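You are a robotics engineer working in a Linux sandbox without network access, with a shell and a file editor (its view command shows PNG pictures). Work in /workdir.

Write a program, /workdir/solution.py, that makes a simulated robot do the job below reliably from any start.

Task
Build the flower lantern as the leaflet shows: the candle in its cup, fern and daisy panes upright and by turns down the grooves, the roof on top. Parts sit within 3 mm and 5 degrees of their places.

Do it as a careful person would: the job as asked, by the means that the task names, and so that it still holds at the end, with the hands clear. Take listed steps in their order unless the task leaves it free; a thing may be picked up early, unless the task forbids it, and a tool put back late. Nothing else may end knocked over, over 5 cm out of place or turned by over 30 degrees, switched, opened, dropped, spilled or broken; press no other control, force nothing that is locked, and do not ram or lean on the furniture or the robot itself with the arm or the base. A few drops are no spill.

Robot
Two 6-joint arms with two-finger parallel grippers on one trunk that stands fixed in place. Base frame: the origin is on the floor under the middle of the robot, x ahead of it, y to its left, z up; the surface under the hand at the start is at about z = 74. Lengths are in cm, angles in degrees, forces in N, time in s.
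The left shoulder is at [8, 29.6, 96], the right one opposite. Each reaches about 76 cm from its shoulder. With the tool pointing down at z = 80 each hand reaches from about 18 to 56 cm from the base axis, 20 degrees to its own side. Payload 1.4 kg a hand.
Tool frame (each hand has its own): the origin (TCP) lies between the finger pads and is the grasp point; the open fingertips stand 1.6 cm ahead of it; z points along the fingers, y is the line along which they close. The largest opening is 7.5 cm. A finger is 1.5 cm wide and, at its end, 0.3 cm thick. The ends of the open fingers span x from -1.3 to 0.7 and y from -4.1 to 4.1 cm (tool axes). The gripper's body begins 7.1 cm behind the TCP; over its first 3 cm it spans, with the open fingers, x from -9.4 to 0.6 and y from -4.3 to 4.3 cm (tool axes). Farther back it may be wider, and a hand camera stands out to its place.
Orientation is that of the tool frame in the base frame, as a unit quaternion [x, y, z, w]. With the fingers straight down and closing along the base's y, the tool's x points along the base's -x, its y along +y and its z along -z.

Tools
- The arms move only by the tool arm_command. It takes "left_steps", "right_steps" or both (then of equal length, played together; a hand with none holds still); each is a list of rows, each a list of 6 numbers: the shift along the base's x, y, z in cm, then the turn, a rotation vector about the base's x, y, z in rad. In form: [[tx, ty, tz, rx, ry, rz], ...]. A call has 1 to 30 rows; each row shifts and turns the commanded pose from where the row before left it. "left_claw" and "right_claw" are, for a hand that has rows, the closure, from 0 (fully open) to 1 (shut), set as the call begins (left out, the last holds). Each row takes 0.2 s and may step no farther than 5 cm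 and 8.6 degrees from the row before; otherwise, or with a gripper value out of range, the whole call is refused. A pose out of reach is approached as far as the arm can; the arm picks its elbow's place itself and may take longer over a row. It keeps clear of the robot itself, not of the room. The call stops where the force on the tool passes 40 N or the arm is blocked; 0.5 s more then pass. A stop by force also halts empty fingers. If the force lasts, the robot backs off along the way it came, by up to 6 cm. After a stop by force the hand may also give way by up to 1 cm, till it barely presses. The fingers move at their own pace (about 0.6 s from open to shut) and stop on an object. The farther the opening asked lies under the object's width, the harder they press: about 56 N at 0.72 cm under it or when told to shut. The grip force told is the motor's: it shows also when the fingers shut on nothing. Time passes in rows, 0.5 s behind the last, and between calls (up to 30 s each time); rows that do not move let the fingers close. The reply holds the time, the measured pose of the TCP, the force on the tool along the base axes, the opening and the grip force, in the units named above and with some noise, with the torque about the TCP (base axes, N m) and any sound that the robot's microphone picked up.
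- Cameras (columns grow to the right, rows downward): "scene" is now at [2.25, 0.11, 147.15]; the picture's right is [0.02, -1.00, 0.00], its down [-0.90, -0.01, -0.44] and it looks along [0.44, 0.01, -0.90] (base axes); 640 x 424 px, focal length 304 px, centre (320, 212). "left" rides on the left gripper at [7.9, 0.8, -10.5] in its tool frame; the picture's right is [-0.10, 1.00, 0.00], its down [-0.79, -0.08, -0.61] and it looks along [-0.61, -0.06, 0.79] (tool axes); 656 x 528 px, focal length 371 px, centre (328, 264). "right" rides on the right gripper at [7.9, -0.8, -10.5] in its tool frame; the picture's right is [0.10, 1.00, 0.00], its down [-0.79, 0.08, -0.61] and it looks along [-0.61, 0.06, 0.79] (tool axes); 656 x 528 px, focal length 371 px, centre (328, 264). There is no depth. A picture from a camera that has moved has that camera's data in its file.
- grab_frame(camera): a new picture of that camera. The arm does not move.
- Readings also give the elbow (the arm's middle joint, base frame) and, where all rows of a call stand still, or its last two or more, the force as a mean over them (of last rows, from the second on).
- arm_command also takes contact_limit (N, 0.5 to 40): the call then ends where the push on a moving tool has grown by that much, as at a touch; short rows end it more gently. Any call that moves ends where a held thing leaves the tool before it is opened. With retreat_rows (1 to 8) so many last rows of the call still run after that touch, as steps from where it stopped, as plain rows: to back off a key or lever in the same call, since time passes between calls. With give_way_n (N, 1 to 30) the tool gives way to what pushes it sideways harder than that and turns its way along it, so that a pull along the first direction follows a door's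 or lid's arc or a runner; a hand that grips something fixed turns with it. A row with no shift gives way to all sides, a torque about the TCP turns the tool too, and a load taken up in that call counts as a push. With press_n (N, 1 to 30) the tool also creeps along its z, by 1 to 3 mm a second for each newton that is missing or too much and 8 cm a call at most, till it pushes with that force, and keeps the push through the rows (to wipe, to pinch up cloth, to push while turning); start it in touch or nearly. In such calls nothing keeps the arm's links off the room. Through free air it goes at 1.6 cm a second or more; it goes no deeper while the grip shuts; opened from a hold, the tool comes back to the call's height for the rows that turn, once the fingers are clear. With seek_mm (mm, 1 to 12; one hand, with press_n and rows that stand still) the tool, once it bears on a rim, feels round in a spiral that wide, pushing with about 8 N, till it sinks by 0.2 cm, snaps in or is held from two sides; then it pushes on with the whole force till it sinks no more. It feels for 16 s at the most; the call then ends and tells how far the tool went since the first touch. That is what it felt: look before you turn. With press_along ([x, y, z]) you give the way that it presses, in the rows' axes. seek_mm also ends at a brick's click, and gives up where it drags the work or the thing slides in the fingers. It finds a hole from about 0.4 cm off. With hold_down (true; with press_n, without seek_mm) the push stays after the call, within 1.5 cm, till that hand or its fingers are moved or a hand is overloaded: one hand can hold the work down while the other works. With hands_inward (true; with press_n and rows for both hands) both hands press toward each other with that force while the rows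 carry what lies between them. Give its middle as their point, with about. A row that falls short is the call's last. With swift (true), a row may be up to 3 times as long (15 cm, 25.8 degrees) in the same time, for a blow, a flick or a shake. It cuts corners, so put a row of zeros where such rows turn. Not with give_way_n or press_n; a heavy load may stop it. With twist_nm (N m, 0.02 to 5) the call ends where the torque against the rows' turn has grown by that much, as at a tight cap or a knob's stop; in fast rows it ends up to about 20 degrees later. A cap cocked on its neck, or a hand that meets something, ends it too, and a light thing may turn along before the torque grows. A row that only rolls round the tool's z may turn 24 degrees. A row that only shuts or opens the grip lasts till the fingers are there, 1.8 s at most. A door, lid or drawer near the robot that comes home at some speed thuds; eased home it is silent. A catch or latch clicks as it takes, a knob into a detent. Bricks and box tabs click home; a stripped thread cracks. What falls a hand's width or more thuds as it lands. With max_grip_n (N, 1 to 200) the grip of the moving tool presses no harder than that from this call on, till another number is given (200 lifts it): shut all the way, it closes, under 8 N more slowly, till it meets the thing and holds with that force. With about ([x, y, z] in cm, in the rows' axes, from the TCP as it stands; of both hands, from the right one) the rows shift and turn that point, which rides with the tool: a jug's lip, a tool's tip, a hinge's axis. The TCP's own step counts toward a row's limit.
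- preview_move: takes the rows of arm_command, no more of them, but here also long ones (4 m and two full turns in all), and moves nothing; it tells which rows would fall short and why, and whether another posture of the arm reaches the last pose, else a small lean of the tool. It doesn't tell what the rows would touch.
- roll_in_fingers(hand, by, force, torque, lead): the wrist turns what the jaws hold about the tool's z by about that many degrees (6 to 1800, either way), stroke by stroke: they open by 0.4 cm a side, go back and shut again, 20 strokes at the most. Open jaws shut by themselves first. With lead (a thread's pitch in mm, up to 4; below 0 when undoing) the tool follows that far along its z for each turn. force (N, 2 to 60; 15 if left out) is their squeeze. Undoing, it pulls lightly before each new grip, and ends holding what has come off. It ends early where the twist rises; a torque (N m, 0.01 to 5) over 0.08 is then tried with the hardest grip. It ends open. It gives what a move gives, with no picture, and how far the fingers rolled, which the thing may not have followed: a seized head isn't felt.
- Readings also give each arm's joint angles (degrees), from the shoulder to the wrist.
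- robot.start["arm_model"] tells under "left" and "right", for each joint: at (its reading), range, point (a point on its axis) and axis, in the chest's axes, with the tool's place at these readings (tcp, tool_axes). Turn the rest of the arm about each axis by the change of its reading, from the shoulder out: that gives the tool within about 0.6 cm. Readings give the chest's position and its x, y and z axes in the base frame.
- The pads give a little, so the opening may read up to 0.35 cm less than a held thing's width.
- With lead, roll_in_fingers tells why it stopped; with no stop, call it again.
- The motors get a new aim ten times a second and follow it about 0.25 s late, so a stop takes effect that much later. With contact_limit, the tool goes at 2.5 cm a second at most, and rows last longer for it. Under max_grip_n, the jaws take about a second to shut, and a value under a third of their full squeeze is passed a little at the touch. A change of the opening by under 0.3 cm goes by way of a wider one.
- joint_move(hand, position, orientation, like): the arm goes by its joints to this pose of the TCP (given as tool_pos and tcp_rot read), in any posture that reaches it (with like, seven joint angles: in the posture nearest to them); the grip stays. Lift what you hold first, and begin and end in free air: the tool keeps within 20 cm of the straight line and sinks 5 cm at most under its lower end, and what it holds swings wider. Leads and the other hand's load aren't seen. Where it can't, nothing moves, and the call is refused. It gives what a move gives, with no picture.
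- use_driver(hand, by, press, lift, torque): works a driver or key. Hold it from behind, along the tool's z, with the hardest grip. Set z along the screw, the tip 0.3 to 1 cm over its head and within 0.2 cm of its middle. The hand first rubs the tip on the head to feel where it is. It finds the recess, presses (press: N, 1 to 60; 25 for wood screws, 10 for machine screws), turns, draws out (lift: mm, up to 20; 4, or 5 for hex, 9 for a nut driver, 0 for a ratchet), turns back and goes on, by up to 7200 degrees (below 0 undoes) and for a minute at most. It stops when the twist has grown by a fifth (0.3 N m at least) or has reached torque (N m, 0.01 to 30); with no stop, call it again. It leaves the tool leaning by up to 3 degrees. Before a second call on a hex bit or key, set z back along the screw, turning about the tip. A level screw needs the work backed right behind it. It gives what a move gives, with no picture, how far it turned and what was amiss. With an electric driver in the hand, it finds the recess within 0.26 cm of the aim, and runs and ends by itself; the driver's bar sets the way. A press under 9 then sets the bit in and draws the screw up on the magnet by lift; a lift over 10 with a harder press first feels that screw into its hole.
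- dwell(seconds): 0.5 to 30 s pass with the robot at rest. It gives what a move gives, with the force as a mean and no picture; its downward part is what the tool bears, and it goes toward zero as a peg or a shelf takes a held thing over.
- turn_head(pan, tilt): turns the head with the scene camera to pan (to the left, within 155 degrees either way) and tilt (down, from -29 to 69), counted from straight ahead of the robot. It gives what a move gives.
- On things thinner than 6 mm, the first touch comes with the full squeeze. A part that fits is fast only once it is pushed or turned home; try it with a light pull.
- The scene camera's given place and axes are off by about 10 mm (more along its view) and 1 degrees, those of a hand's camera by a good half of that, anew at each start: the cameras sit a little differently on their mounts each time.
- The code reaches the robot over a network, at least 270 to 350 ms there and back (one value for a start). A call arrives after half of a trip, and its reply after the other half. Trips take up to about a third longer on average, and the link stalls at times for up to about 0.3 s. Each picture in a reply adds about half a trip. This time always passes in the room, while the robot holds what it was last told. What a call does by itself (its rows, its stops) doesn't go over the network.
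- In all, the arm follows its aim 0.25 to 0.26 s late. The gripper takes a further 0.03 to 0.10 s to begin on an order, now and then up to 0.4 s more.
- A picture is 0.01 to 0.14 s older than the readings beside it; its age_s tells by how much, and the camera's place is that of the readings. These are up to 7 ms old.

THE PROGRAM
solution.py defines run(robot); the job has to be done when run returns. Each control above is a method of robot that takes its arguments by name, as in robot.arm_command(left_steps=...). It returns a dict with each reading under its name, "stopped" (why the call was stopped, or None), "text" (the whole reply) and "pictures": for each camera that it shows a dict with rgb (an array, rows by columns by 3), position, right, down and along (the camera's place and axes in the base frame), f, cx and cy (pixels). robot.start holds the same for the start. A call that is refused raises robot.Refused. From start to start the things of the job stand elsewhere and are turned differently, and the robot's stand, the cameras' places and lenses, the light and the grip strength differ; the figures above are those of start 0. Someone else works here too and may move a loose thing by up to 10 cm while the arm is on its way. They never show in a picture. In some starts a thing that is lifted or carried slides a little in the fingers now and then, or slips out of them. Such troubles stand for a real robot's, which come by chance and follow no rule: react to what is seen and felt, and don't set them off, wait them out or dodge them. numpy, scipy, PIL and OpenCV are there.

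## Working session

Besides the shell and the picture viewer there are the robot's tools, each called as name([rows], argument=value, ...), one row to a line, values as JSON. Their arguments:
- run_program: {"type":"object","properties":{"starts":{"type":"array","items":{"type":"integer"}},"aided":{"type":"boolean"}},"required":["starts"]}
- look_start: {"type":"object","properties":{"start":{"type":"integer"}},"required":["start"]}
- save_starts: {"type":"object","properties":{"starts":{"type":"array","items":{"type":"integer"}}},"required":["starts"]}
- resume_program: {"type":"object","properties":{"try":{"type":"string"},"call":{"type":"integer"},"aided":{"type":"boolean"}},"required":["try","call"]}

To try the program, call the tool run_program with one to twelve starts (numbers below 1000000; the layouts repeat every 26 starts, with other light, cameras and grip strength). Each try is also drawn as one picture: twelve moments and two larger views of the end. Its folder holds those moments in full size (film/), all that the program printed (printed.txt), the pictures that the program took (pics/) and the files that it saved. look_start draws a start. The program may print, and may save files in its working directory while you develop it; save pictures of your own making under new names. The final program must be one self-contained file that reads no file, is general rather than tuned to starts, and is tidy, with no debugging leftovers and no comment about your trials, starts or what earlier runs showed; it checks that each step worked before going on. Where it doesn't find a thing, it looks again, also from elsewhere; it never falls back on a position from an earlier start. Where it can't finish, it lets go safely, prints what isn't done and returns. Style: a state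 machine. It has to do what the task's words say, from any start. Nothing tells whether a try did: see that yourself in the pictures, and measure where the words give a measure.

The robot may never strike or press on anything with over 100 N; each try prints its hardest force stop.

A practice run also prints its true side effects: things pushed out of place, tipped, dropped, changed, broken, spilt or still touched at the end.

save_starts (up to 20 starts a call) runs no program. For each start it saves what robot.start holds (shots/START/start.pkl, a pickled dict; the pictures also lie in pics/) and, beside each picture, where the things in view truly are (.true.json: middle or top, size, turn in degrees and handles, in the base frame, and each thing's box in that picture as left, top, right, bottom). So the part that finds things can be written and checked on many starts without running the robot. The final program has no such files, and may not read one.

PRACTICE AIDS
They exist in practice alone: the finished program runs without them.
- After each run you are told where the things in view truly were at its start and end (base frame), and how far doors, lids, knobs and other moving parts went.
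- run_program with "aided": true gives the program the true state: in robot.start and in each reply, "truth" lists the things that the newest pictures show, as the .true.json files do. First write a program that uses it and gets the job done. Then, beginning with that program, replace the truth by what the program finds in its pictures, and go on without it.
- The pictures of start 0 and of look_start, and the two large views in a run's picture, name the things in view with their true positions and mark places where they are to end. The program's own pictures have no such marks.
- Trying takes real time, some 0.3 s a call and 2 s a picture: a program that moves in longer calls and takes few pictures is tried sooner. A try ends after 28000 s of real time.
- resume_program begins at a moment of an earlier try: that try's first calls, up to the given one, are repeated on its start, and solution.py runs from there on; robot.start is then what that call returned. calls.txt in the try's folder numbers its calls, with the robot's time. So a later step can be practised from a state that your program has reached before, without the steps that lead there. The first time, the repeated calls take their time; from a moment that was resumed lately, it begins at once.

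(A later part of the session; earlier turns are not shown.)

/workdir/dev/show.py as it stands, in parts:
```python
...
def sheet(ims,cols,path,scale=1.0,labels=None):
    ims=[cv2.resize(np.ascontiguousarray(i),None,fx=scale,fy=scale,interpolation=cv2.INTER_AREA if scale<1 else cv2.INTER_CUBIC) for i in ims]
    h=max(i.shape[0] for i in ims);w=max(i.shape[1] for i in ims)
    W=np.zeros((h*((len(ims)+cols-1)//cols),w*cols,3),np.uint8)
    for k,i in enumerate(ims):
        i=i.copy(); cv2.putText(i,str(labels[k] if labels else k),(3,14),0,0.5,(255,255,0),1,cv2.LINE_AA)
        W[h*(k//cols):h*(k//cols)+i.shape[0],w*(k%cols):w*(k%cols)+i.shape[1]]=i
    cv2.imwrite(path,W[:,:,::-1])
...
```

View /tmp/a.png

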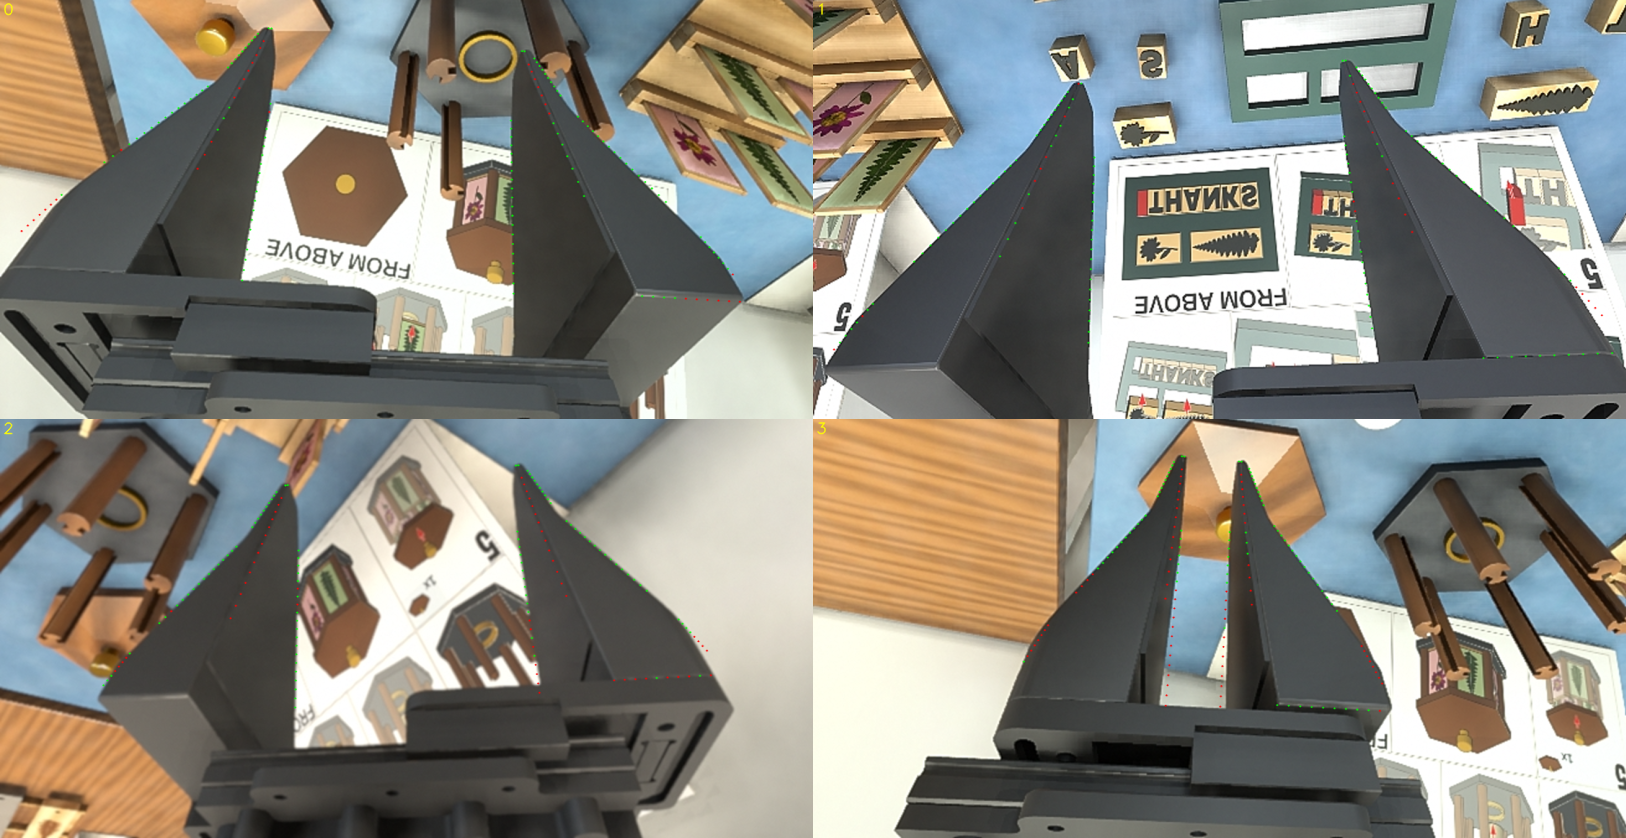

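```bash
cd /workdir; ls -la . dev runs; cat dev/kin.py; cat dev/xlib.py; cat dev/v0.py
```

```text
.:
total 32
drwxr-xr-x  7 agent agent 4096 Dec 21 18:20 .
drwxr-xr-x 22 root  root  4096 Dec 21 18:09 ..
drwxr-xr-x  3 agent agent 4096 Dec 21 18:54 dev
drwxr-xr-x  2 agent agent 4096 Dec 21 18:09 pics
drwxr-xr-x 12 agent agent 4096 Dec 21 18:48 runs
drwxr-xr-x 28 agent agent 4096 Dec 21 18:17 shots
-rw-r--r--  1 agent agent 1749 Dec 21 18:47 solution.py
drwxr-xr-x  3 agent agent 4096 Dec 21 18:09 start0

dev:
total 64
drwxr-xr-x 3 agent agent 4096 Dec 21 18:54 .
drwxr-xr-x 7 agent agent 4096 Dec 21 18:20 ..
drwxr-xr-x 2 agent agent 4096 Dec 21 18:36 __pycache__
-rw-r--r-- 1 agent agent 3442 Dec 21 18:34 kin.py
-rw-r--r-- 1 agent agent 1023 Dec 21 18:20 kin0.py
-rw-r--r-- 1 agent agent  881 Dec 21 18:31 m1.py
-rw-r--r-- 1 agent agent  915 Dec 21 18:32 m2.py
-rw-r--r-- 1 agent agent 1056 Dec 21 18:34 m3.py
-rw-r--r-- 1 agent agent 1340 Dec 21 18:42 m4.py
-rw-r--r-- 1 agent agent  534 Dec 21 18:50 m5.py
-rw-r--r-- 1 agent agent 1328 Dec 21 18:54 m6.py
-rw-r--r-- 1 agent agent 3215 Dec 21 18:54 m7.py
-rw-r--r-- 1 agent agent  734 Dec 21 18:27 show.py
-rw-r--r-- 1 agent agent 7992 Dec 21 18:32 v0.py
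-rw-r--r-- 1 agent agent 1887 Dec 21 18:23 xlib.py

runs:
total 48
drwxr-xr-x 12 agent agent 4096 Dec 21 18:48 .
drwxr-xr-x  7 agent agent 4096 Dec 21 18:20 ..
drwxr-xr-x  3 agent agent 4096 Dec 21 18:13 002_start1
drwxr-xr-x  4 agent agent 4096 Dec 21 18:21 004_start1
drwxr-xr-x  4 agent agent 4096 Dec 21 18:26 005_start1
drwxr-xr-x  4 agent agent 4096 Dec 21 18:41 006_start1
drwxr-xr-x  4 agent agent 4096 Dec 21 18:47 007_start1
drwxr-xr-x  4 agent agent 4096 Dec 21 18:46 007_start2
drwxr-xr-x  4 agent agent 4096 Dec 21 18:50 008_start1
drwxr-xr-x  4 agent agent 4096 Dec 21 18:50 008_start2
drwxr-xr-x  4 agent agent 4096 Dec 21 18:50 008_start3
drwxr-xr-x  4 agent agent 4096 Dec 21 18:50 008_start4
import numpy as np
from scipy.spatial.transform import Rotation as Rot
SIDE={'left':1.0,'right':-1.0}
LO=np.array([-148,-88,2,-88,2,-118.]);HI=np.array([173,118,175,88,178,118.])
L1=26.4;L2=np.hypot(24.5,6.0);A2=np.degrees(np.arctan2(6.0,24.5))
def ik(hand,p,R):
    s=SIDE[hand]
    W=p-4.4*R[:,0]-16.62*R[:,2]
    d=W[:2]-[6,30*s]; az=np.arctan2(d[1],d[0])
    ex=np.array([np.cos(az),np.sin(az),0]);ey=np.array([-np.sin(az),np.cos(az),0]);ez=np.array([0,0,1.])
    z=R[:,2]
    zp=z-(z@ey)*ey; n=np.linalg.norm(zp); zp/=n
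    side=np.degrees(np.arctan2(z@ey,n))
    pitch=np.degrees(np.arctan2(-zp@ex,-zp@ez))
    a6=np.cross(zp,ey)
    J5=W-7.4*zp
    r=(J5[:2]-[6,30*s])@ex[:2]-2;h=J5[2]-96
    D=np.hypot(r,h)
    c=(L1**2+L2**2-D**2)/(2*L1*L2)
    if abs(c)>1: return None
    inner=np.degrees(np.arccos(c))
    q2=np.degrees(np.arctan2(r,h)-np.arccos((L1**2+D**2-L2**2)/(2*L1*D)))
    q4=180-inner+A2
    q5=180+pitch-q2-q4
    x0=-a6;y0=np.cross(z,x0)
    roll=np.degrees(np.arctan2(R[:,0]@y0,R[:,0]@x0))
    return np.array([-s*np.degrees(az),q2,q4,q5,90+s*side,-s*roll])
def margin(q):
    if q is None: return -99
    m=np.minimum(q-LO,HI-q); m[2]=min(m[2],q[2]-A2-15)
    return m.min()
def toolR(yaw,tilt=0):
    # yaw: heading of the tool's -x; tilt>0 leans the fingers toward that heading
    return Rot.from_euler('z',yaw,degrees=True).as_matrix()@Rot.from_euler('y',-tilt,degrees=True).as_matrix()@np.diag([-1.,1,-1])
if __name__=='__main__':
    import pickle,json
    np.set_printoptions(precision=1,suppress=True,linewidth=200)
    for s in (0,5):
        S=pickle.load(open(f'shots/{s}/start.pkl','rb'))
        for h in SIDE:
            print(ik(h,np.array(S[h+'_tool_pos']),Rot.from_quat(S[h+'_tcp_rot']).as_matrix()),S[h+'_joint angles'])
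    for s in range(26):
        T=json.load(open(f'shots/{s}/pics/000_scene.true.json'))['things']
        b=[t for t in T if t['name']=='lantern base'][0]
        panes=[t for t in T if t['name'].endswith('pane')]
        line=f'{s:2d} '
        for k in range(6):
            a=b['yaw']+30+60*k
            c=np.array(b['centre'][:2])+5.3*np.array([np.cos(np.radians(a)),np.sin(np.radians(a))])
            res=[]
            for h in SIDE:
                best=None
                for tilt in sorted(range(-45,46,5),key=abs):
                    for f in (90,-90):
                        R=toolR(a+f,tilt)
                        m=min(margin(ik(h,np.array([*c,z]),R)) for z in (84.5,95.5))
                        if m>2:
                            n=sum(any(min(margin(ik(h,np.array([*p['centre'][:2],z]),toolR(p['yaw']+g,tilt))) for z in (83.5,88))>2 for g in (0,180)) for p in panes)
                            if best is None or n>best[1]: best=(tilt,n)
                res.append('  --  ' if best is None else f'{best[0]:3d}/{best[1]} ')
            line+='|L'+res[0]+'R'+res[1]
        print(line)
def fk(hand,q,frames=False):
    s=SIDE[hand]
    pts=np.array([[6,30*s,92],[8,30*s,96],[8,30*s,122.4],[32.5,30*s,128.4],[36.45,30*s,121],[32.5,30*s,117.47]])
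    ax=np.array([[0,0,-s],[0,1,0],[0,1,0],[0,1,0],[s,0,0],[0,0,s]],float)
    d=np.radians(np.array(q)-[0,0,90,90,90,0])
    M=np.eye(4);F=[]
    for p,a,v in zip(pts,ax,d):
        F.append((M[:3,:3]@p+M[:3,3],M[:3,:3]@a))
        J=np.eye(4);J[:3,:3]=Rot.from_rotvec(a*v).as_matrix();J[:3,3]=p-J[:3,:3]@p;M=M@J
    E=np.diag([-1.,1,-1,1]);E[:3,3]=[28.1,30*s,104.38]
    return (M@E,F) if frames else M@E
import numpy as np, pickle, time
from scipy.spatial.transform import Rotation as Rot
from kin import *
np.set_printoptions(precision=2,suppress=True,linewidth=200)
CAMP={'left':np.array([7.9,0.77,-10.47]),'right':np.array([7.9,-0.8,-10.47])}
class X:
    def __init__(s,robot):
        s.r=robot; s.last=robot.start; s.log=[]; s.truth=robot.start.get('truth')
    def pose(s,h):
        return np.array(s.last[h+'_tool_pos']),Rot.from_quat(s.last[h+'_tcp_rot']).as_matrix()
    def cmd(s,**k):
        r=s.r.arm_command(**k); s.last=r
        if r['stopped']: print('STOP',r['stopped'])
        return r
    def rows(s,dp,dr,step=2.5,turn=6):
        n=int(max(1,np.ceil(np.linalg.norm(dp)/step),np.ceil(np.degrees(np.linalg.norm(dr))/turn)))
        return [[*(np.array(dp)/n),*(np.array(dr)/n)]]*n
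    def go(s,h,p,R,it=1,**k):
        for i in range(it):
            p0,R0=s.pose(h)
            rows=s.rows(np.array(p)-p0,Rot.from_matrix(R@R0.T).as_rotvec())
            rows=[[float(v) for v in r] for r in rows]
            while rows:
                r=s.cmd(**{h+'_steps':rows[:30]},**k); rows=rows[30:]
                if r['stopped']: return r
        return r
    def claw(s,h,c,**k):
        return s.cmd(**{h+'_steps':[[0]*6]*3,h+'_claw':c},**k)
    def pic(s,cam,tag=''):
        r=s.r.grab_frame(camera=cam); p=r['pictures'][cam]
        s.truth=r.get('truth')
        s.log.append(dict(tag=tag,cam=cam,pic=p,read={k:v for k,v in s.last.items() if k not in('pictures','text','truth')},truth=r.get('truth')))
        return p
    def save(s):
        pickle.dump(s.log,open('log.pkl','wb'))
    def thing(s,name,T=None):
        return [t for t in (T or s.truth) if t['name']==name]
def lookpose(h,target,yaw,tilt,dist,up=15):
    R=toolR(yaw,tilt)
    a=np.radians(37.7-up); d=np.array([-np.sin(a),0,np.cos(a)])
    cam=np.array(target)-R@d*dist
    return cam-R@CAMP[h],R
"""Measuring tool: edge fit with free geometry (development only)."""
import numpy as np, cv2, pickle
from scipy.spatial.transform import Rotation as Rot
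from scipy.optimize import least_squares
np.set_printoptions(precision=3,suppress=True,linewidth=200)
def T(R=np.eye(3),p=(0,0,0)):
    M=np.eye(4);M[:3,:3]=R;M[:3,3]=p;return M
def Rz(d): return Rot.from_euler('z',d,degrees=True).as_matrix()
def inv(M): return T(M[:3,:3].T,-M[:3,:3].T@M[:3,3])
def tf(M,P): return P@M[:3,:3].T+M[:3,3]
def ex(v): return T(Rot.from_rotvec(v[3:]).as_matrix(),v[:3])
def lg(M): return np.r_[M[:3,3],Rot.from_matrix(M[:3,:3]).as_rotvec()]
def campose(p):
    R=np.array([p['right'],p['down'],p['along']]).T
    return T(Rot.from_matrix(R).as_matrix(),p['position'])
def ngon(n,r,ph=0):
    a=np.radians(ph+np.arange(n)*360/n);return np.c_[r*np.cos(a),r*np.sin(a)]
class Shape:
    def __init__(s): s.E=[];s.H=[]
    def edge(s,a,b,n1,n2,crease=True,n=None,tag=0):
        s.E.append((np.array(a,float),np.array(b,float),np.array(n1,float),np.array(n2,float),crease,n,tag))
    def loft(s,lo,hi,smooth=False,hull=True,rims=(1,1),sides=True,n=(1,8),tag=0,flip=1):
        lo=np.array(lo);hi=np.array(hi);m=len(lo)
        N=np.cross(np.roll(lo,-1,0)-lo,hi-lo);N/=np.linalg.norm(N,axis=1)[:,None];N*=flip
        up=np.cross(hi[1]-hi[0],hi[2]-hi[1]);up/=np.linalg.norm(up)
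        if up@(hi.mean(0)-lo.mean(0))<0: up=-up
        for i in range(m):
            j=(i+1)%m
            if rims[0]: s.edge(lo[i],lo[j],N[i],-up*rims[0],n=n[0],tag=tag)
            if rims[1]: s.edge(hi[i],hi[j],N[i],up*rims[1],n=n[0],tag=tag)
            if sides: s.edge(lo[i],hi[i],N[i],N[i-1],not smooth,n=n[1],tag=tag)
        if hull: s.H.append((np.vstack([N,up,-up]),np.r_[(N*lo).sum(1),up@hi[0],-up@lo[0]]))
    def prism(s,poly,z0,z1,M=np.eye(4),**k):
        m=len(poly);s.loft(tf(M,np.c_[poly,np.full(m,z0)]),tf(M,np.c_[poly,np.full(m,z1)]),**k)
    def box(s,lo,hi,M=np.eye(4),**k):
        s.prism(np.array([[lo[0],lo[1]],[hi[0],lo[1]],[hi[0],hi[1]],[lo[0],hi[1]]]),lo[2],hi[2],M,**k)
    def done(s):
        a,b,n1,n2,c,n,tag=map(np.array,zip(*s.E))
        idx=np.repeat(np.arange(len(n)),n);t=np.concatenate([(np.arange(k)+.5)/k for k in n])
        s.P=a[idx]+(b-a)[idx]*t[:,None];d=(b-a)[idx];s.L=np.linalg.norm(d,axis=1);s.D=d/s.L[:,None]
        s.N1=n1[idx];s.N2=n2[idx];s.C=c[idx];s.tag=tag[idx];return s
def blocked(eye,P,hulls,eps=0.04):
    out=np.zeros(len(P),bool);D=P-eye
    for N,d in hulls:
        num=(d-eps)-N@eye;den=D@N.T
        with np.errstate(divide='ignore',invalid='ignore'): t=num/den
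        t0=np.where(den<0,t,0).max(1).clip(0);t1=np.where(den>0,t,1).min(1).clip(None,1)
        out|=t0<t1
    return out
def visible(sh,M):
    eye=inv(M)[:3,3];V=eye-sh.P;V/=np.linalg.norm(V,axis=1)[:,None]
    a=(V*sh.N1).sum(1);b=(V*sh.N2).sum(1)
    ok=((a>0)!=(b>0))|(sh.C&(a>0)&(b>0))
    ok[ok]&=~blocked(eye,sh.P[ok],sh.H)
    return ok
K0=np.array([371.2,327.5,263.5,0,0])
def proj(K,X):
    x=X[:,:2]/X[:,2:];r2=(x*x).sum(1,keepdims=True)
    return K[0]*x*(1+K[3]*r2+K[4]*r2*r2)+K[1:3]
def measure(img,uv,nrm,L,half=1):
    s=np.arange(-L-1,L+1.01,0.5);tg=nrm[:,::-1]*[1,-1]
    pr=0
    for o in range(-half,half+1):
        q=(uv+o*tg)[:,None]+s[None,:,None]*nrm[:,None]
        pr=pr+cv2.remap(img,q[...,0].astype('f4'),q[...,1].astype('f4'),cv2.INTER_CUBIC,borderMode=cv2.BORDER_REPLICATE)
    pr/=2*half+1
    g=np.linalg.norm(pr[:,2:]-pr[:,:-2],axis=2);s=s[1:-1]
    pk=(g[:,1:-1]>g[:,:-2])&(g[:,1:-1]>=g[:,2:])
    den=g[:,:-2]-2*g[:,1:-1]+g[:,2:]
    off=np.where(pk,0.25*(g[:,:-2]-g[:,2:])/np.where(den==0,1,den),0)
    return s[1:-1]+off,np.where(pk,g[:,1:-1],0)
def match(img,K,sh,M,sig,mask=None,ok=None):
    ok=visible(sh,M) if ok is None else ok.copy()
    X=tf(M,sh.P);ok&=X[:,2]>2
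    uv=proj(K,X);t=proj(K,tf(M,sh.P+0.01*sh.D))-uv
    h,w=img.shape[:2];ok&=(uv>3).all(1)&(uv<[w-4,h-4]).all(1)&(np.linalg.norm(t,axis=1)*100*sh.L>2.5)
    i=np.flatnonzero(ok)
    if mask is not None: i=i[mask[uv[i,1].astype(int),uv[i,0].astype(int)]==0]
    if len(i)==0: return i,np.zeros((0,2)),np.zeros((0,2)),np.zeros(0)
    uv=uv[i];t=t[i]/np.linalg.norm(t[i],axis=1)[:,None];n=t[:,::-1]*[1,-1]
    s,g=measure(img,uv,n,int(np.ceil(2.5*sig)))
    w=g**2/(g**2+12**2)*np.exp(-s**2/(2*sig**2))
    k=w.argmax(1);r=np.arange(len(i))
    return i,uv+s[r,k][:,None]*n,n,w[r,k]
def prep(rgb): return cv2.GaussianBlur(rgb.astype('f4'),(0,0),0.6)
def fit1(img,K,sh,M,sigs=(8,8,6,6,4,4,3,2,2,1.5,1,1),mask=None,prior=(3,0.1)):
    for sig in sigs:
        i,q,n,w=match(img,K,sh,M,sig,mask)
        if len(i)<10: return M,0
        P=sh.P[i];f=lambda v:((proj(K,tf(M@ex(v),P))-q)*n).sum(1)
        r=f(np.zeros(6));J=np.array([(f(e*1e-4)-r)/1e-4 for e in np.eye(6)]).T
        W=w/sig**2
        v=-np.linalg.solve(J.T@(J*W[:,None])+np.diag(np.repeat(prior,3)**-2.),J.T@(W*r));M=M@ex(v)
    return M,w.mean()
def draw(rgb,K,items,z=2,mask=None):
    im=cv2.resize(rgb,None,fx=z,fy=z,interpolation=cv2.INTER_CUBIC)
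    for sh,M in items:
        i,q,n,w=match(prep(rgb),K,sh,M,1.0,mask);uv=proj(K,tf(M,sh.P[i]))
        for p,ww in zip(uv,w): cv2.circle(im,tuple((((p+.5)*z-.5)*16).astype(int).tolist()),16,(0,255,0) if ww>.4 else (255,0,0),-1,cv2.LINE_AA,4)
    return im
BASE=dict(R=8.3,th=1.2,Rp=6.5,rp=0.8,top=11.3,gw=0.275,gb=0.38,ro=2.4,ri=2.05,rh=2.0)
def base_shape(R,th,Rp,rp,top,gw,gb,ro,ri,rh):
    s=Shape();s.prism(ngon(6,R),0,th,n=(16,1),tag=0)
    up=[0,0,1.]
    for k in range(6):
        M=T(Rz(60*k))@T(p=(Rp,0,0))
        s.prism(ngon(12,rp),th,top,M,smooth=True,rims=(0,0),n=(1,14),tag=1)
        V=np.c_[ngon(12,rp),np.full(12,top)]
        for j in range(12):
            if j in(3,4,7,8): continue
            s.edge(*tf(M,V[[j,(j+1)%12]]),up,M[:3,:3]@Rz(30*j+15)[:,0],n=2,tag=2)
        lip=rp-gw*np.tan(np.radians(15))
        for a in(120,240):
            G=M@T(Rz(a));c=tf(G,np.array([[lip,-gw,top],[gb,-gw,top],[gb,gw,top],[lip,gw,top]]))
            for j in range(3): s.edge(c[j],c[j+1],up,up,n=2,tag=3)
            for j,sg in((0,-1),(3,1)):
                nn=G[:3,:3]@Rz(-sg*0)[:,0]
                s.edge(c[j],c[j]*[1,1,0]+[0,0,th],nn,nn,n=10,tag=4)
    s.prism(ngon(24,ro),th,rh,smooth=True,hull=False,rims=(0,1),sides=False,tag=5)
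    s.prism(ngon(24,ri),th,rh,smooth=True,hull=False,rims=(0,1),sides=False,tag=5,flip=-1)
    return s.done()
def fingermask(rgb):
    m=np.zeros(rgb.shape[:2],np.uint8)
    cv2.fillPoly(m,[np.array([[222,205],[230,420],[410,420],[412,220],[430,220],[610,430],[656,440],[656,528],[0,528],[0,370],[100,290]])],1);return m
def bundle(imgs,Ms,Ks,camid,builder,par,free,masks,sigs,kfree=(0,1,2,3),verbose=True):
    """Poses, lens and shape dimensions together."""
    par=dict(par);Ms=list(Ms);Ks=[k.copy() for k in Ks]
    nf=len(free);nk=len(kfree);N=nf+nk*len(Ks)+6*len(Ms)
    for sig in sigs:
        sh=builder(**par);dP=[(builder(**{**par,k:par[k]+1e-4}).P-sh.P) for k in free]
        H=np.eye(N)*1e-6;g=np.zeros(N);allr=[];allw=[]
        for j,(img,M) in enumerate(zip(imgs,Ms)):
            K=Ks[camid[j]];i,q,n,w=match(img,K,sh,M,sig,masks[j]);P=sh.P[i]
            f=lambda K,M,P:((proj(K,tf(M,P))-q)*n).sum(1)
            r=f(K,M,P);J=np.zeros((len(r),N))
            for a in range(nf): J[:,a]=(f(K,M,P+dP[a][i])-r)/1e-4
            for a,kk in enumerate(kfree): J[:,nf+nk*camid[j]+a]=(f(K+np.eye(5)[kk]*1e-4,M,P)-r)/1e-4
            for a in range(6): J[:,nf+nk*len(Ks)+6*j+a]=(f(K,M@ex(np.eye(6)[a]*1e-5),P)-r)/1e-5
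            H+=J.T@(J*w[:,None]);g+=J.T@(w*r);allr.append(r);allw.append(w)
        v=-np.linalg.solve(H,g)
        for a,k in enumerate(free): par[k]+=v[a]
        for c in range(len(Ks)): Ks[c][list(kfree)]+=v[nf+nk*c:nf+nk*c+nk]
        Ms=[M@ex(v[nf+nk*len(Ks)+6*j:][:6]) for j,M in enumerate(Ms)]
    r=np.concatenate(allr);w=np.concatenate(allw)
    if verbose: print('rms',np.sqrt((w*r*r).sum()/w.sum()),'w',w.mean(),{k:round(float(v),3) for k,v in par.items()},Ks)
    return Ms,Ks,par
```

```bash
cd /workdir; cat solution.py; cat dev/m7.py; cat dev/show.py; ls /tmp/*.pkl; cat shots/1/pics/000_left.true.json | head -60
```

```text
import sys; sys.path.append('/workdir/dev')
from xlib import *
def run(robot):
    t0=time.time()
    x=X(robot); h='left'
    x.go('right',[28,-35,100],toolR(0))
    p,R=np.array([36,6,95.]),toolR(-70,10)
    x.go(h,p,R)
    q0=ik(h,p,R); qc=q0.copy()
    rec=[]
    def jrows(qs,tag=''):
        nonlocal qc
        rows=[]
        for q in qs:
            A,B=fk(h,qc),fk(h,q); qc=np.array(q)
            rows.append([*map(float,B[:3,3]-A[:3,3]),*map(float,Rot.from_matrix(B[:3,:3]@A[:3,:3].T).as_rotvec())])
        x.cmd(**{h+'_steps':rows})
        rec.append((tag,qc.copy(),*x.pose(h),x.last[h+'_joint angles'],x.last['clock']))
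    def err():
        p,R=x.pose(h); C=fk(h,qc)
        return np.r_[10*(p+9.5*R[:,2]-C[:3,3]-9.5*C[:3,2]),ik(h,p,R)-qc]
    rng=np.random.default_rng(0)
    e=np.array([.25,-.65,-.65,.45,.45,.35])
    strat={
     'three rows':lambda q:[q+3*e,q+3*e,q+2*e,q+e,q],
     'slow':lambda q:[q+3*e,q+3*e]+[q+k*e for k in np.linspace(2.5,0,12)],
     'dither':lambda q:[q+k*e*(-1)**i for i,k in enumerate(np.linspace(3,0.3,14))]+[q],
    }
    for name,f in strat.items():
      for sd in (0,.2):
        E=[]
        for t in range(6):
            q=q0+rng.normal(0,sd,6); jrows(f(q),name); E.append(err())
        print(name,sd,'mean',np.mean(E,0),'sd',np.std(E,0))
    jrows(strat['three rows'](q0))
    for i in range(30): jrows([qc-e*0.15],'creep')
    for i in range(20): jrows([qc+e*0.15],'creep')
    for t in range(3):
        jrows(strat['three rows'](q0)); p1,R1=x.pose(h)
        jrows([qc+[0,.4,0,0,0,0],qc+[0,.8,0,0,0,0]]); p2,R2=x.pose(h)
        print('j2',ik(h,p2,R2)-ik(h,p1,R1),p2+9.5*R2[:,2]-p1-9.5*R1[:,2])
    pickle.dump(rec,open('rec.pkl','wb'))
    print('real',time.time()-t0,x.last['clock'])
from v0 import *
from show import sheet
L=pickle.load(open('/workdir/runs/005_start1/log.pkl','rb'))
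S=[pickle.load(open(f'/workdir/shots/{s}/start.pkl','rb')) for s in range(26)]
X0=pickle.load(open('/tmp/X0.pkl','rb'))
FP=dict(xf=0.6,xf2=0.6,ztip=1.6,t0=0.25,t1=0.75,t15=1.0,t2=2.3,t3=2.4,t4=2.45,zb=-6.25,xa=-0.9,xb=-4.2,xa2=-0.9,xb2=-4.2,ti=0.0)
def fshape(w,xf,xf2,ztip,t0,t1,t15,t2,t3,t4,zb,xa,xb,xa2,xb2,ti):
    s=Shape();n=[0,0,-1.]
    fx=lambda z:xf+(xf2-xf)*(1.6-z)/7.8
    for sg in(1,-1):
        P=lambda x,t,z:(x,sg*(w/2+t),z)
        F=lambda t,z:P(fx(z),t,z)
        e=lambda a,b,k,tag:s.edge(a,b,[1,0,-1],[1,0,-1],n=k,tag=tag)
        e(F(t0,1.3),F(t1,-0.8),10,0);e(F(t15,-1.5),F(t2,-4.4),16,1);e(F(t3,-5.1),F(t4,-6.0),8,2)
        e(F(0.04,ztip),F(0.2,ztip),2,3)
        e(P(xa if sg>0 else xa2,0,0.6),P(xb if sg>0 else xb2,0,-3.8),20,4)
        e(F(ti,1),F(ti,-4.5),14,5)
        if sg>0: e(F(0.3,zb),F(2.2,zb),10,6)
    return s.done()
views=[]
cams=[]
for si,s in enumerate(S):
    for h in('left','right'):
        cams.append(h);views.append((len(cams)-1,prep(s['pictures'][h]['rgb']),s[h+'_grip_width'],s['pictures'][h]['rgb']))
for k in range(18,23):
    for rep in range(3): views.append((3,prep(L[k]['pic']['rgb']),L[k]['read']['right_grip_width'],L[k]['pic']['rgb']))
par=dict(FP);Xs=[None]*len(cams)
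rng=np.random.default_rng(0)
def init(par):
    for c,img,w,_ in views[:52]:
        sh=fshape(w,**par);M0=inv(X0[cams[c]]);best=(None,0)
        starts=[rng.normal(0,.5,3) for t in range(14)]
        for d in starts:
            M,sc=fit1(img,K0,sh,T(p=d)@M0,sigs=(12,12,8,8,5,3,2,1.5,1),prior=(1,.004))
            if sc>best[1]: best=(M,sc)
        if Xs[c] is not None:
            M,sc=fit1(img,K0,sh,Xs[c],sigs=(3,2,1.5,1),prior=(1,.004))
            if sc>best[1]: best=(M,sc)
        Xs[c]=best[0]
free=list(par);nf=len(free);N=nf+6*len(cams)
for outer in range(2):
  init(par)
  for sig in (3,3,2,2,1.5,1.5,1,1,1,.7,.7):
    H=np.eye(N)*1e-3;g=np.zeros(N);sc=[]
    for c,img,w,_ in views:
        sh=fshape(w,**par);M=Xs[c];i,q,n,ww=match(img,K0,sh,M,sig);P=sh.P[i];sc.append(ww.mean())
        f=lambda M,P:((proj(K0,tf(M,P))-q)*n).sum(1);r=f(M,P);J=np.zeros((len(r),N))
        for a,k in enumerate(free): J[:,a]=(f(M,fshape(w,**{**par,k:par[k]+1e-4}).P[i])-r)/1e-4
        for a in range(6): J[:,nf+6*c+a]=(f(ex(np.eye(6)[a]*1e-5)@M,P)-r)/1e-5
        ww=ww/max(sig,.7)**2;H+=J.T@(J*ww[:,None]);g+=J.T@(ww*r)
    for c,h in enumerate(cams):
        d=lg(Xs[c]@X0[h]);W=np.array([.5,.5,.7,.01,.01,.01])**-2;sl=slice(nf+6*c,nf+6*c+6)
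        H[sl,sl]+=np.diag(W);g[sl]+=W*d
    for k,v0 in(('ztip',1.6),('xf',.65)):
        a=free.index(k);H[a,a]+=400;g[a]+=400*(par[k]-v0)
    v=-np.linalg.solve(H,g)
    for a,k in enumerate(free): par[k]+=v[a]
    Xs=[ex(v[nf+6*c:][:6])@M for c,M in enumerate(Xs)]
  print({k:round(float(v),3) for k,v in par.items()});print(np.round(sc,2))
D=np.array([lg(M@X0[h]) for M,h in zip(Xs,cams)]);D[:,3:]*=57.3;print(D.mean(0),D.std(0),np.abs(D).max(0));print(D[2:4])
pickle.dump((par,Xs),open('/tmp/m7.pkl','wb'))
sheet([draw(views[j][3],K0,[(fshape(views[j][2],**par),Xs[views[j][0]])],z=2)[380:] for j in(3,10,46,61)],2,'/tmp/a.png',0.62)
import pickle,sys,numpy as np,cv2
def sheet(ims,cols,path,scale=1.0,labels=None):
    ims=[cv2.resize(np.ascontiguousarray(i),None,fx=scale,fy=scale,interpolation=cv2.INTER_AREA if scale<1 else cv2.INTER_CUBIC) for i in ims]
    h=max(i.shape[0] for i in ims);w=max(i.shape[1] for i in ims)
    W=np.zeros((h*((len(ims)+cols-1)//cols),w*cols,3),np.uint8)
    for k,i in enumerate(ims):
        i=i.copy(); cv2.putText(i,str(labels[k] if labels else k),(3,14),0,0.5,(255,255,0),1,cv2.LINE_AA)
        W[h*(k//cols):h*(k//cols)+i.shape[0],w*(k%cols):w*(k%cols)+i.shape[1]]=i
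    cv2.imwrite(path,W[:,:,::-1])
if __name__=='__main__':
    L=pickle.load(open(sys.argv[1],'rb'))
    sheet([l['pic']['rgb'] for l in L],7,'/tmp/a.png',0.36)
/tmp/X0.pkl
/tmp/m1.pkl
/tmp/m2.pkl
/tmp/m4.pkl
/tmp/m7.pkl
{"time_s": 0.0, "things": [{"name": "lantern base", "centre": [38.9, -0.2, 79.6], "size": [16.6, 14.4, 11.3], "yaw": 169.0, "tilt": 0, "foot_top_z": [74.0, 85.3], "box": [0, 89, 180, 314]}, {"name": "battery candle", "centre": [27.9, -14.5, 77.2], "size": [3.8, 3.8, 6.4], "yaw": 106.0, "tilt": 0, "foot_top_z": [74.0, 80.4]}, {"name": "fern pane", "centre": [28.7, 26.2, 79.6], "size": [5.6, 0.4, 10.0], "yaw": -98.0, "tilt": 2, "foot_top_z": [74.6, 84.6], "box": [335, 43, 437, 85]}, {"name": "daisy pane", "centre": [27.9, 18.3, 79.6], "size": [5.6, 0.4, 10.0], "yaw": -98.0, "tilt": 2, "foot_top_z": [74.6, 84.6], "box": [195, 32, 304, 82]}, {"name": "fern pane", "centre": [34.0, 17.4, 79.6], "size": [5.6, 0.4, 10.0], "yaw": -98.0, "tilt": 2, "foot_top_z": [74.6, 84.6], "box": [208, 119, 300, 180]}, {"name": "daisy pane", "centre": [35.2, 25.3, 79.6], "size": [5.6, 0.4, 10.0], "yaw": -98.0, "tilt": 2, "foot_top_z": [74.6, 84.6], "box": [328, 128, 409, 189]}, {"name": "fern pane", "centre": [41.0, 24.5, 79.6], "size": [5.6, 0.4, 10.0], "yaw": -98.0, "tilt": 2, "foot_top_z": [74.6, 84.6], "box": [321, 193, 393, 253]}, {"name": "daisy pane", "centre": [39.9, 16.5, 79.6], "size": [5.6, 0.4, 10.0], "yaw": -98.0, "tilt": 2, "foot_top_z": [74.6, 84.6], "box": [217, 186, 297, 246]}, {"name": "lantern roof", "centre": [40.7, -21.6, 76.7], "size": [16.7, 14.4, 5.4], "yaw": 95.0, "tilt": 0, "foot_top_z": [74.0, 79.4]}, {"name": "pane stand", "centre": [34.4, 21.4, 75.2], "size": [15.2, 14.8, 2.4], "yaw": -98.0, "tilt": 0, "foot_top_z": [74.0, 76.4], "box": [213, 11, 425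, 210]}, {"name": "letter k block", "centre": [31.0, 46.0, 75.2], "size": [2.2, 3.0, 2.3], "yaw": -85.0, "tilt": 0, "foot_top_z": [74.0, 76.3], "box": [597, 35, 656, 88]}, {"name": "letter a block", "centre": [38.0, 46.0, 75.2], "size": [2.4, 3.0, 2.3], "yaw": -87.0, "tilt": 0, "foot_top_z": [74.0, 76.3], "box": [565, 126, 616, 169]}, {"name": "leaflet", "centre": [59.7, 3.0, 87.3], "size": [42.0, 19.3, 26.5], "yaw": -90.0, "tilt": 0, "foot_top_z": [74.0, 100.5], "box": [0, 256, 358, 528]}, {"name": "letter s block", "centre": [38.5, 52.5, 75.2], "size": [2.0, 3.0, 2.3], "yaw": -95.0, "tilt": 0, "foot_top_z": [74.0, 76.3], "box": [634, 129, 656, 170]}, {"name": "daisy block", "centre": [45.6, 50.5, 75.2], "size": [5.0, 3.2, 2.3], "yaw": -88.0, "tilt": 0, "foot_top_z": [74.0, 76.3], "box": [570, 196, 643, 236]}]}
```

View /workdir/start0/pics/000_scene.png

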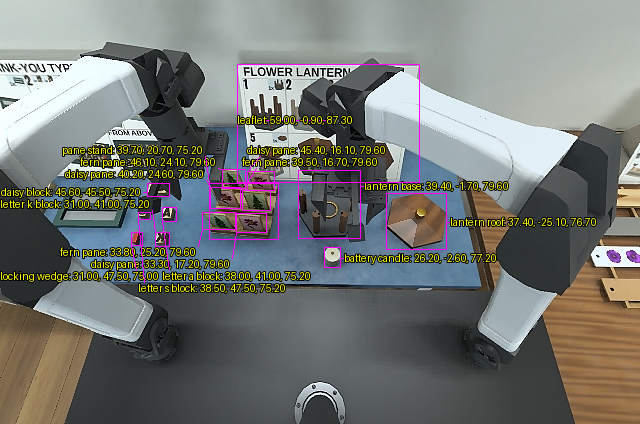

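```bash
cd /workdir; python3 -c "
import pickle,sys
sys.path.append('dev')
from show import sheet
L=pickle.load(open('runs/005_start1/log.pkl','rb'))
sheet([L[k]['pic']['rgb'] for k in (2,8,13,14,16,24,26,28,32)],3,'/tmp/a.png',0.8,labels=[2,8,13,14,16,24,26,28,32])
"
```

```text
(no output)
```

View /tmp/a.png

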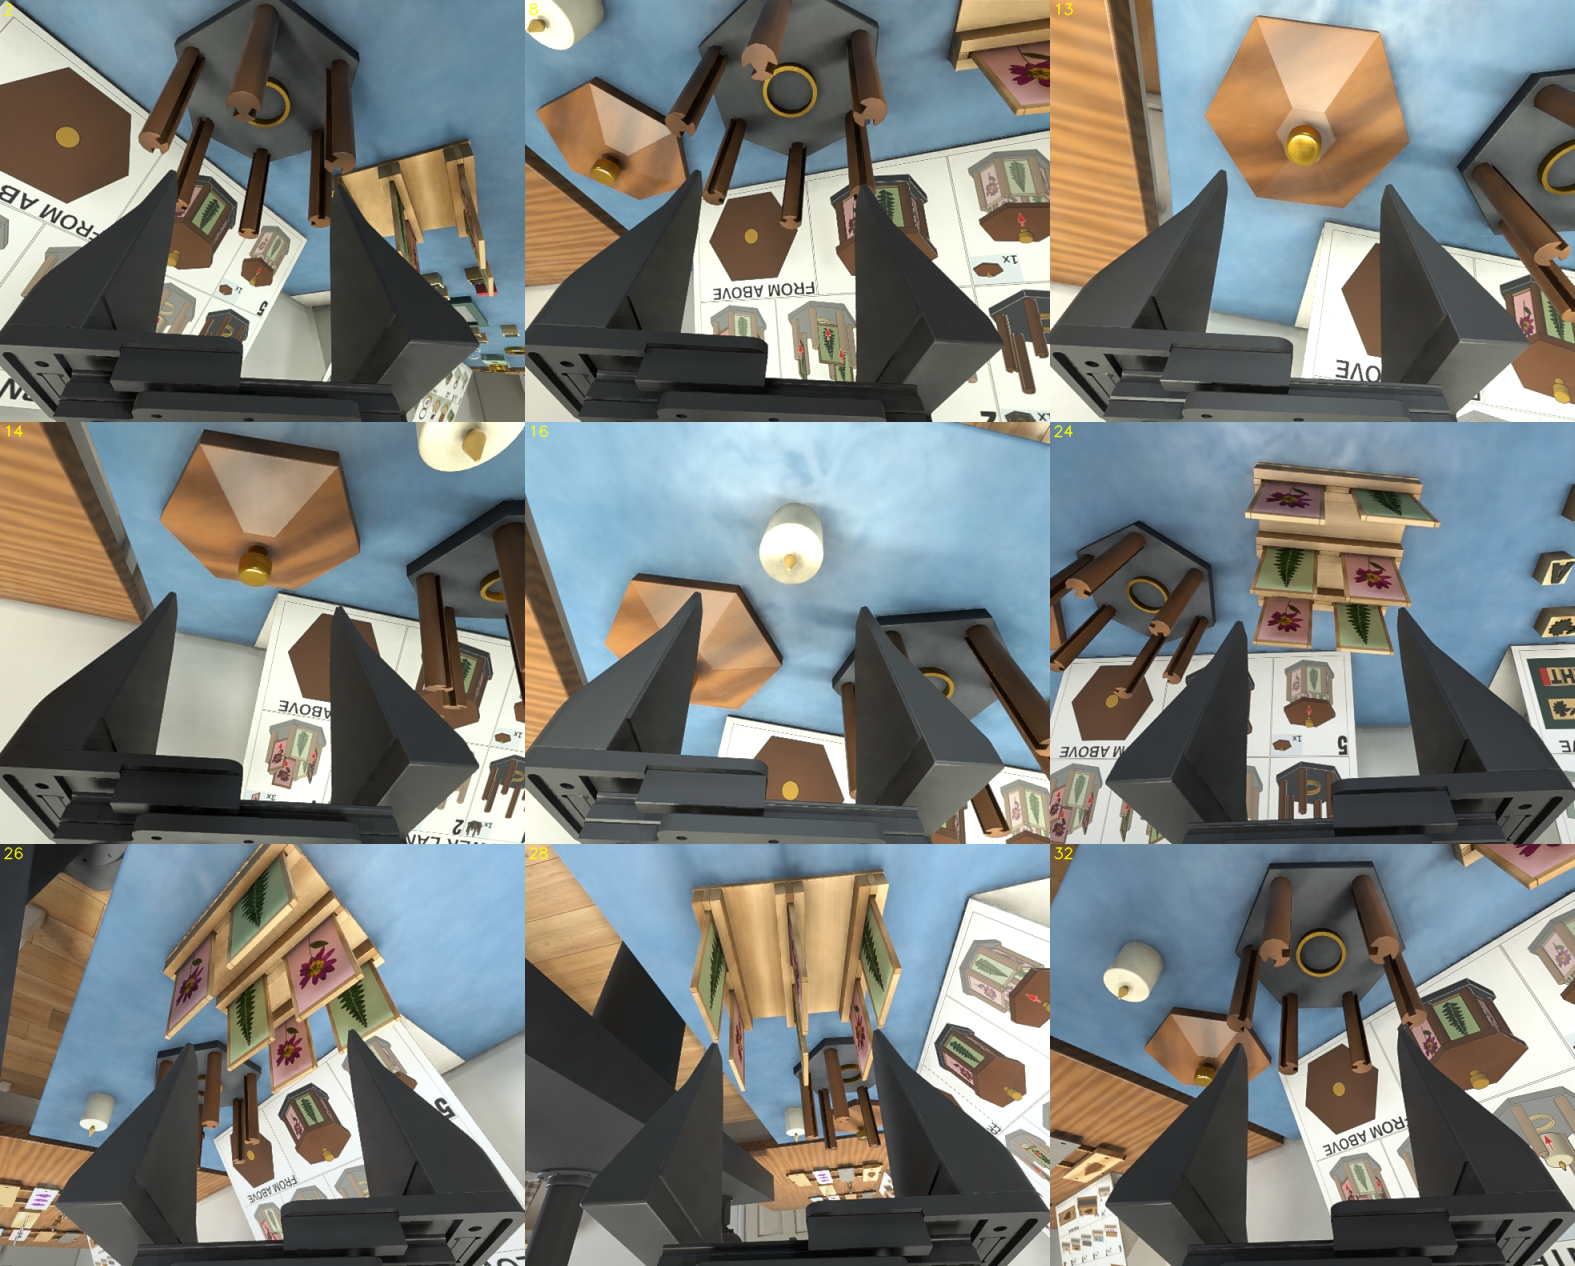

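```bash
cd /workdir; python3 -c "
import pickle,sys,cv2
sys.path.append('dev')
from show import sheet
L=pickle.load(open('runs/005_start1/log.pkl','rb'))
g=lambda k,x,y,w=300,h=240:L[k]['pic']['rgb'][y:y+h,x:x+w]
sheet([g(28,190,20),g(24,230,35),g(14,170,0),g(16,270,80,150,120).repeat(2,0).repeat(2,1)],2,'/tmp/a.png',2.6)
"
```

```text
(no output)
```

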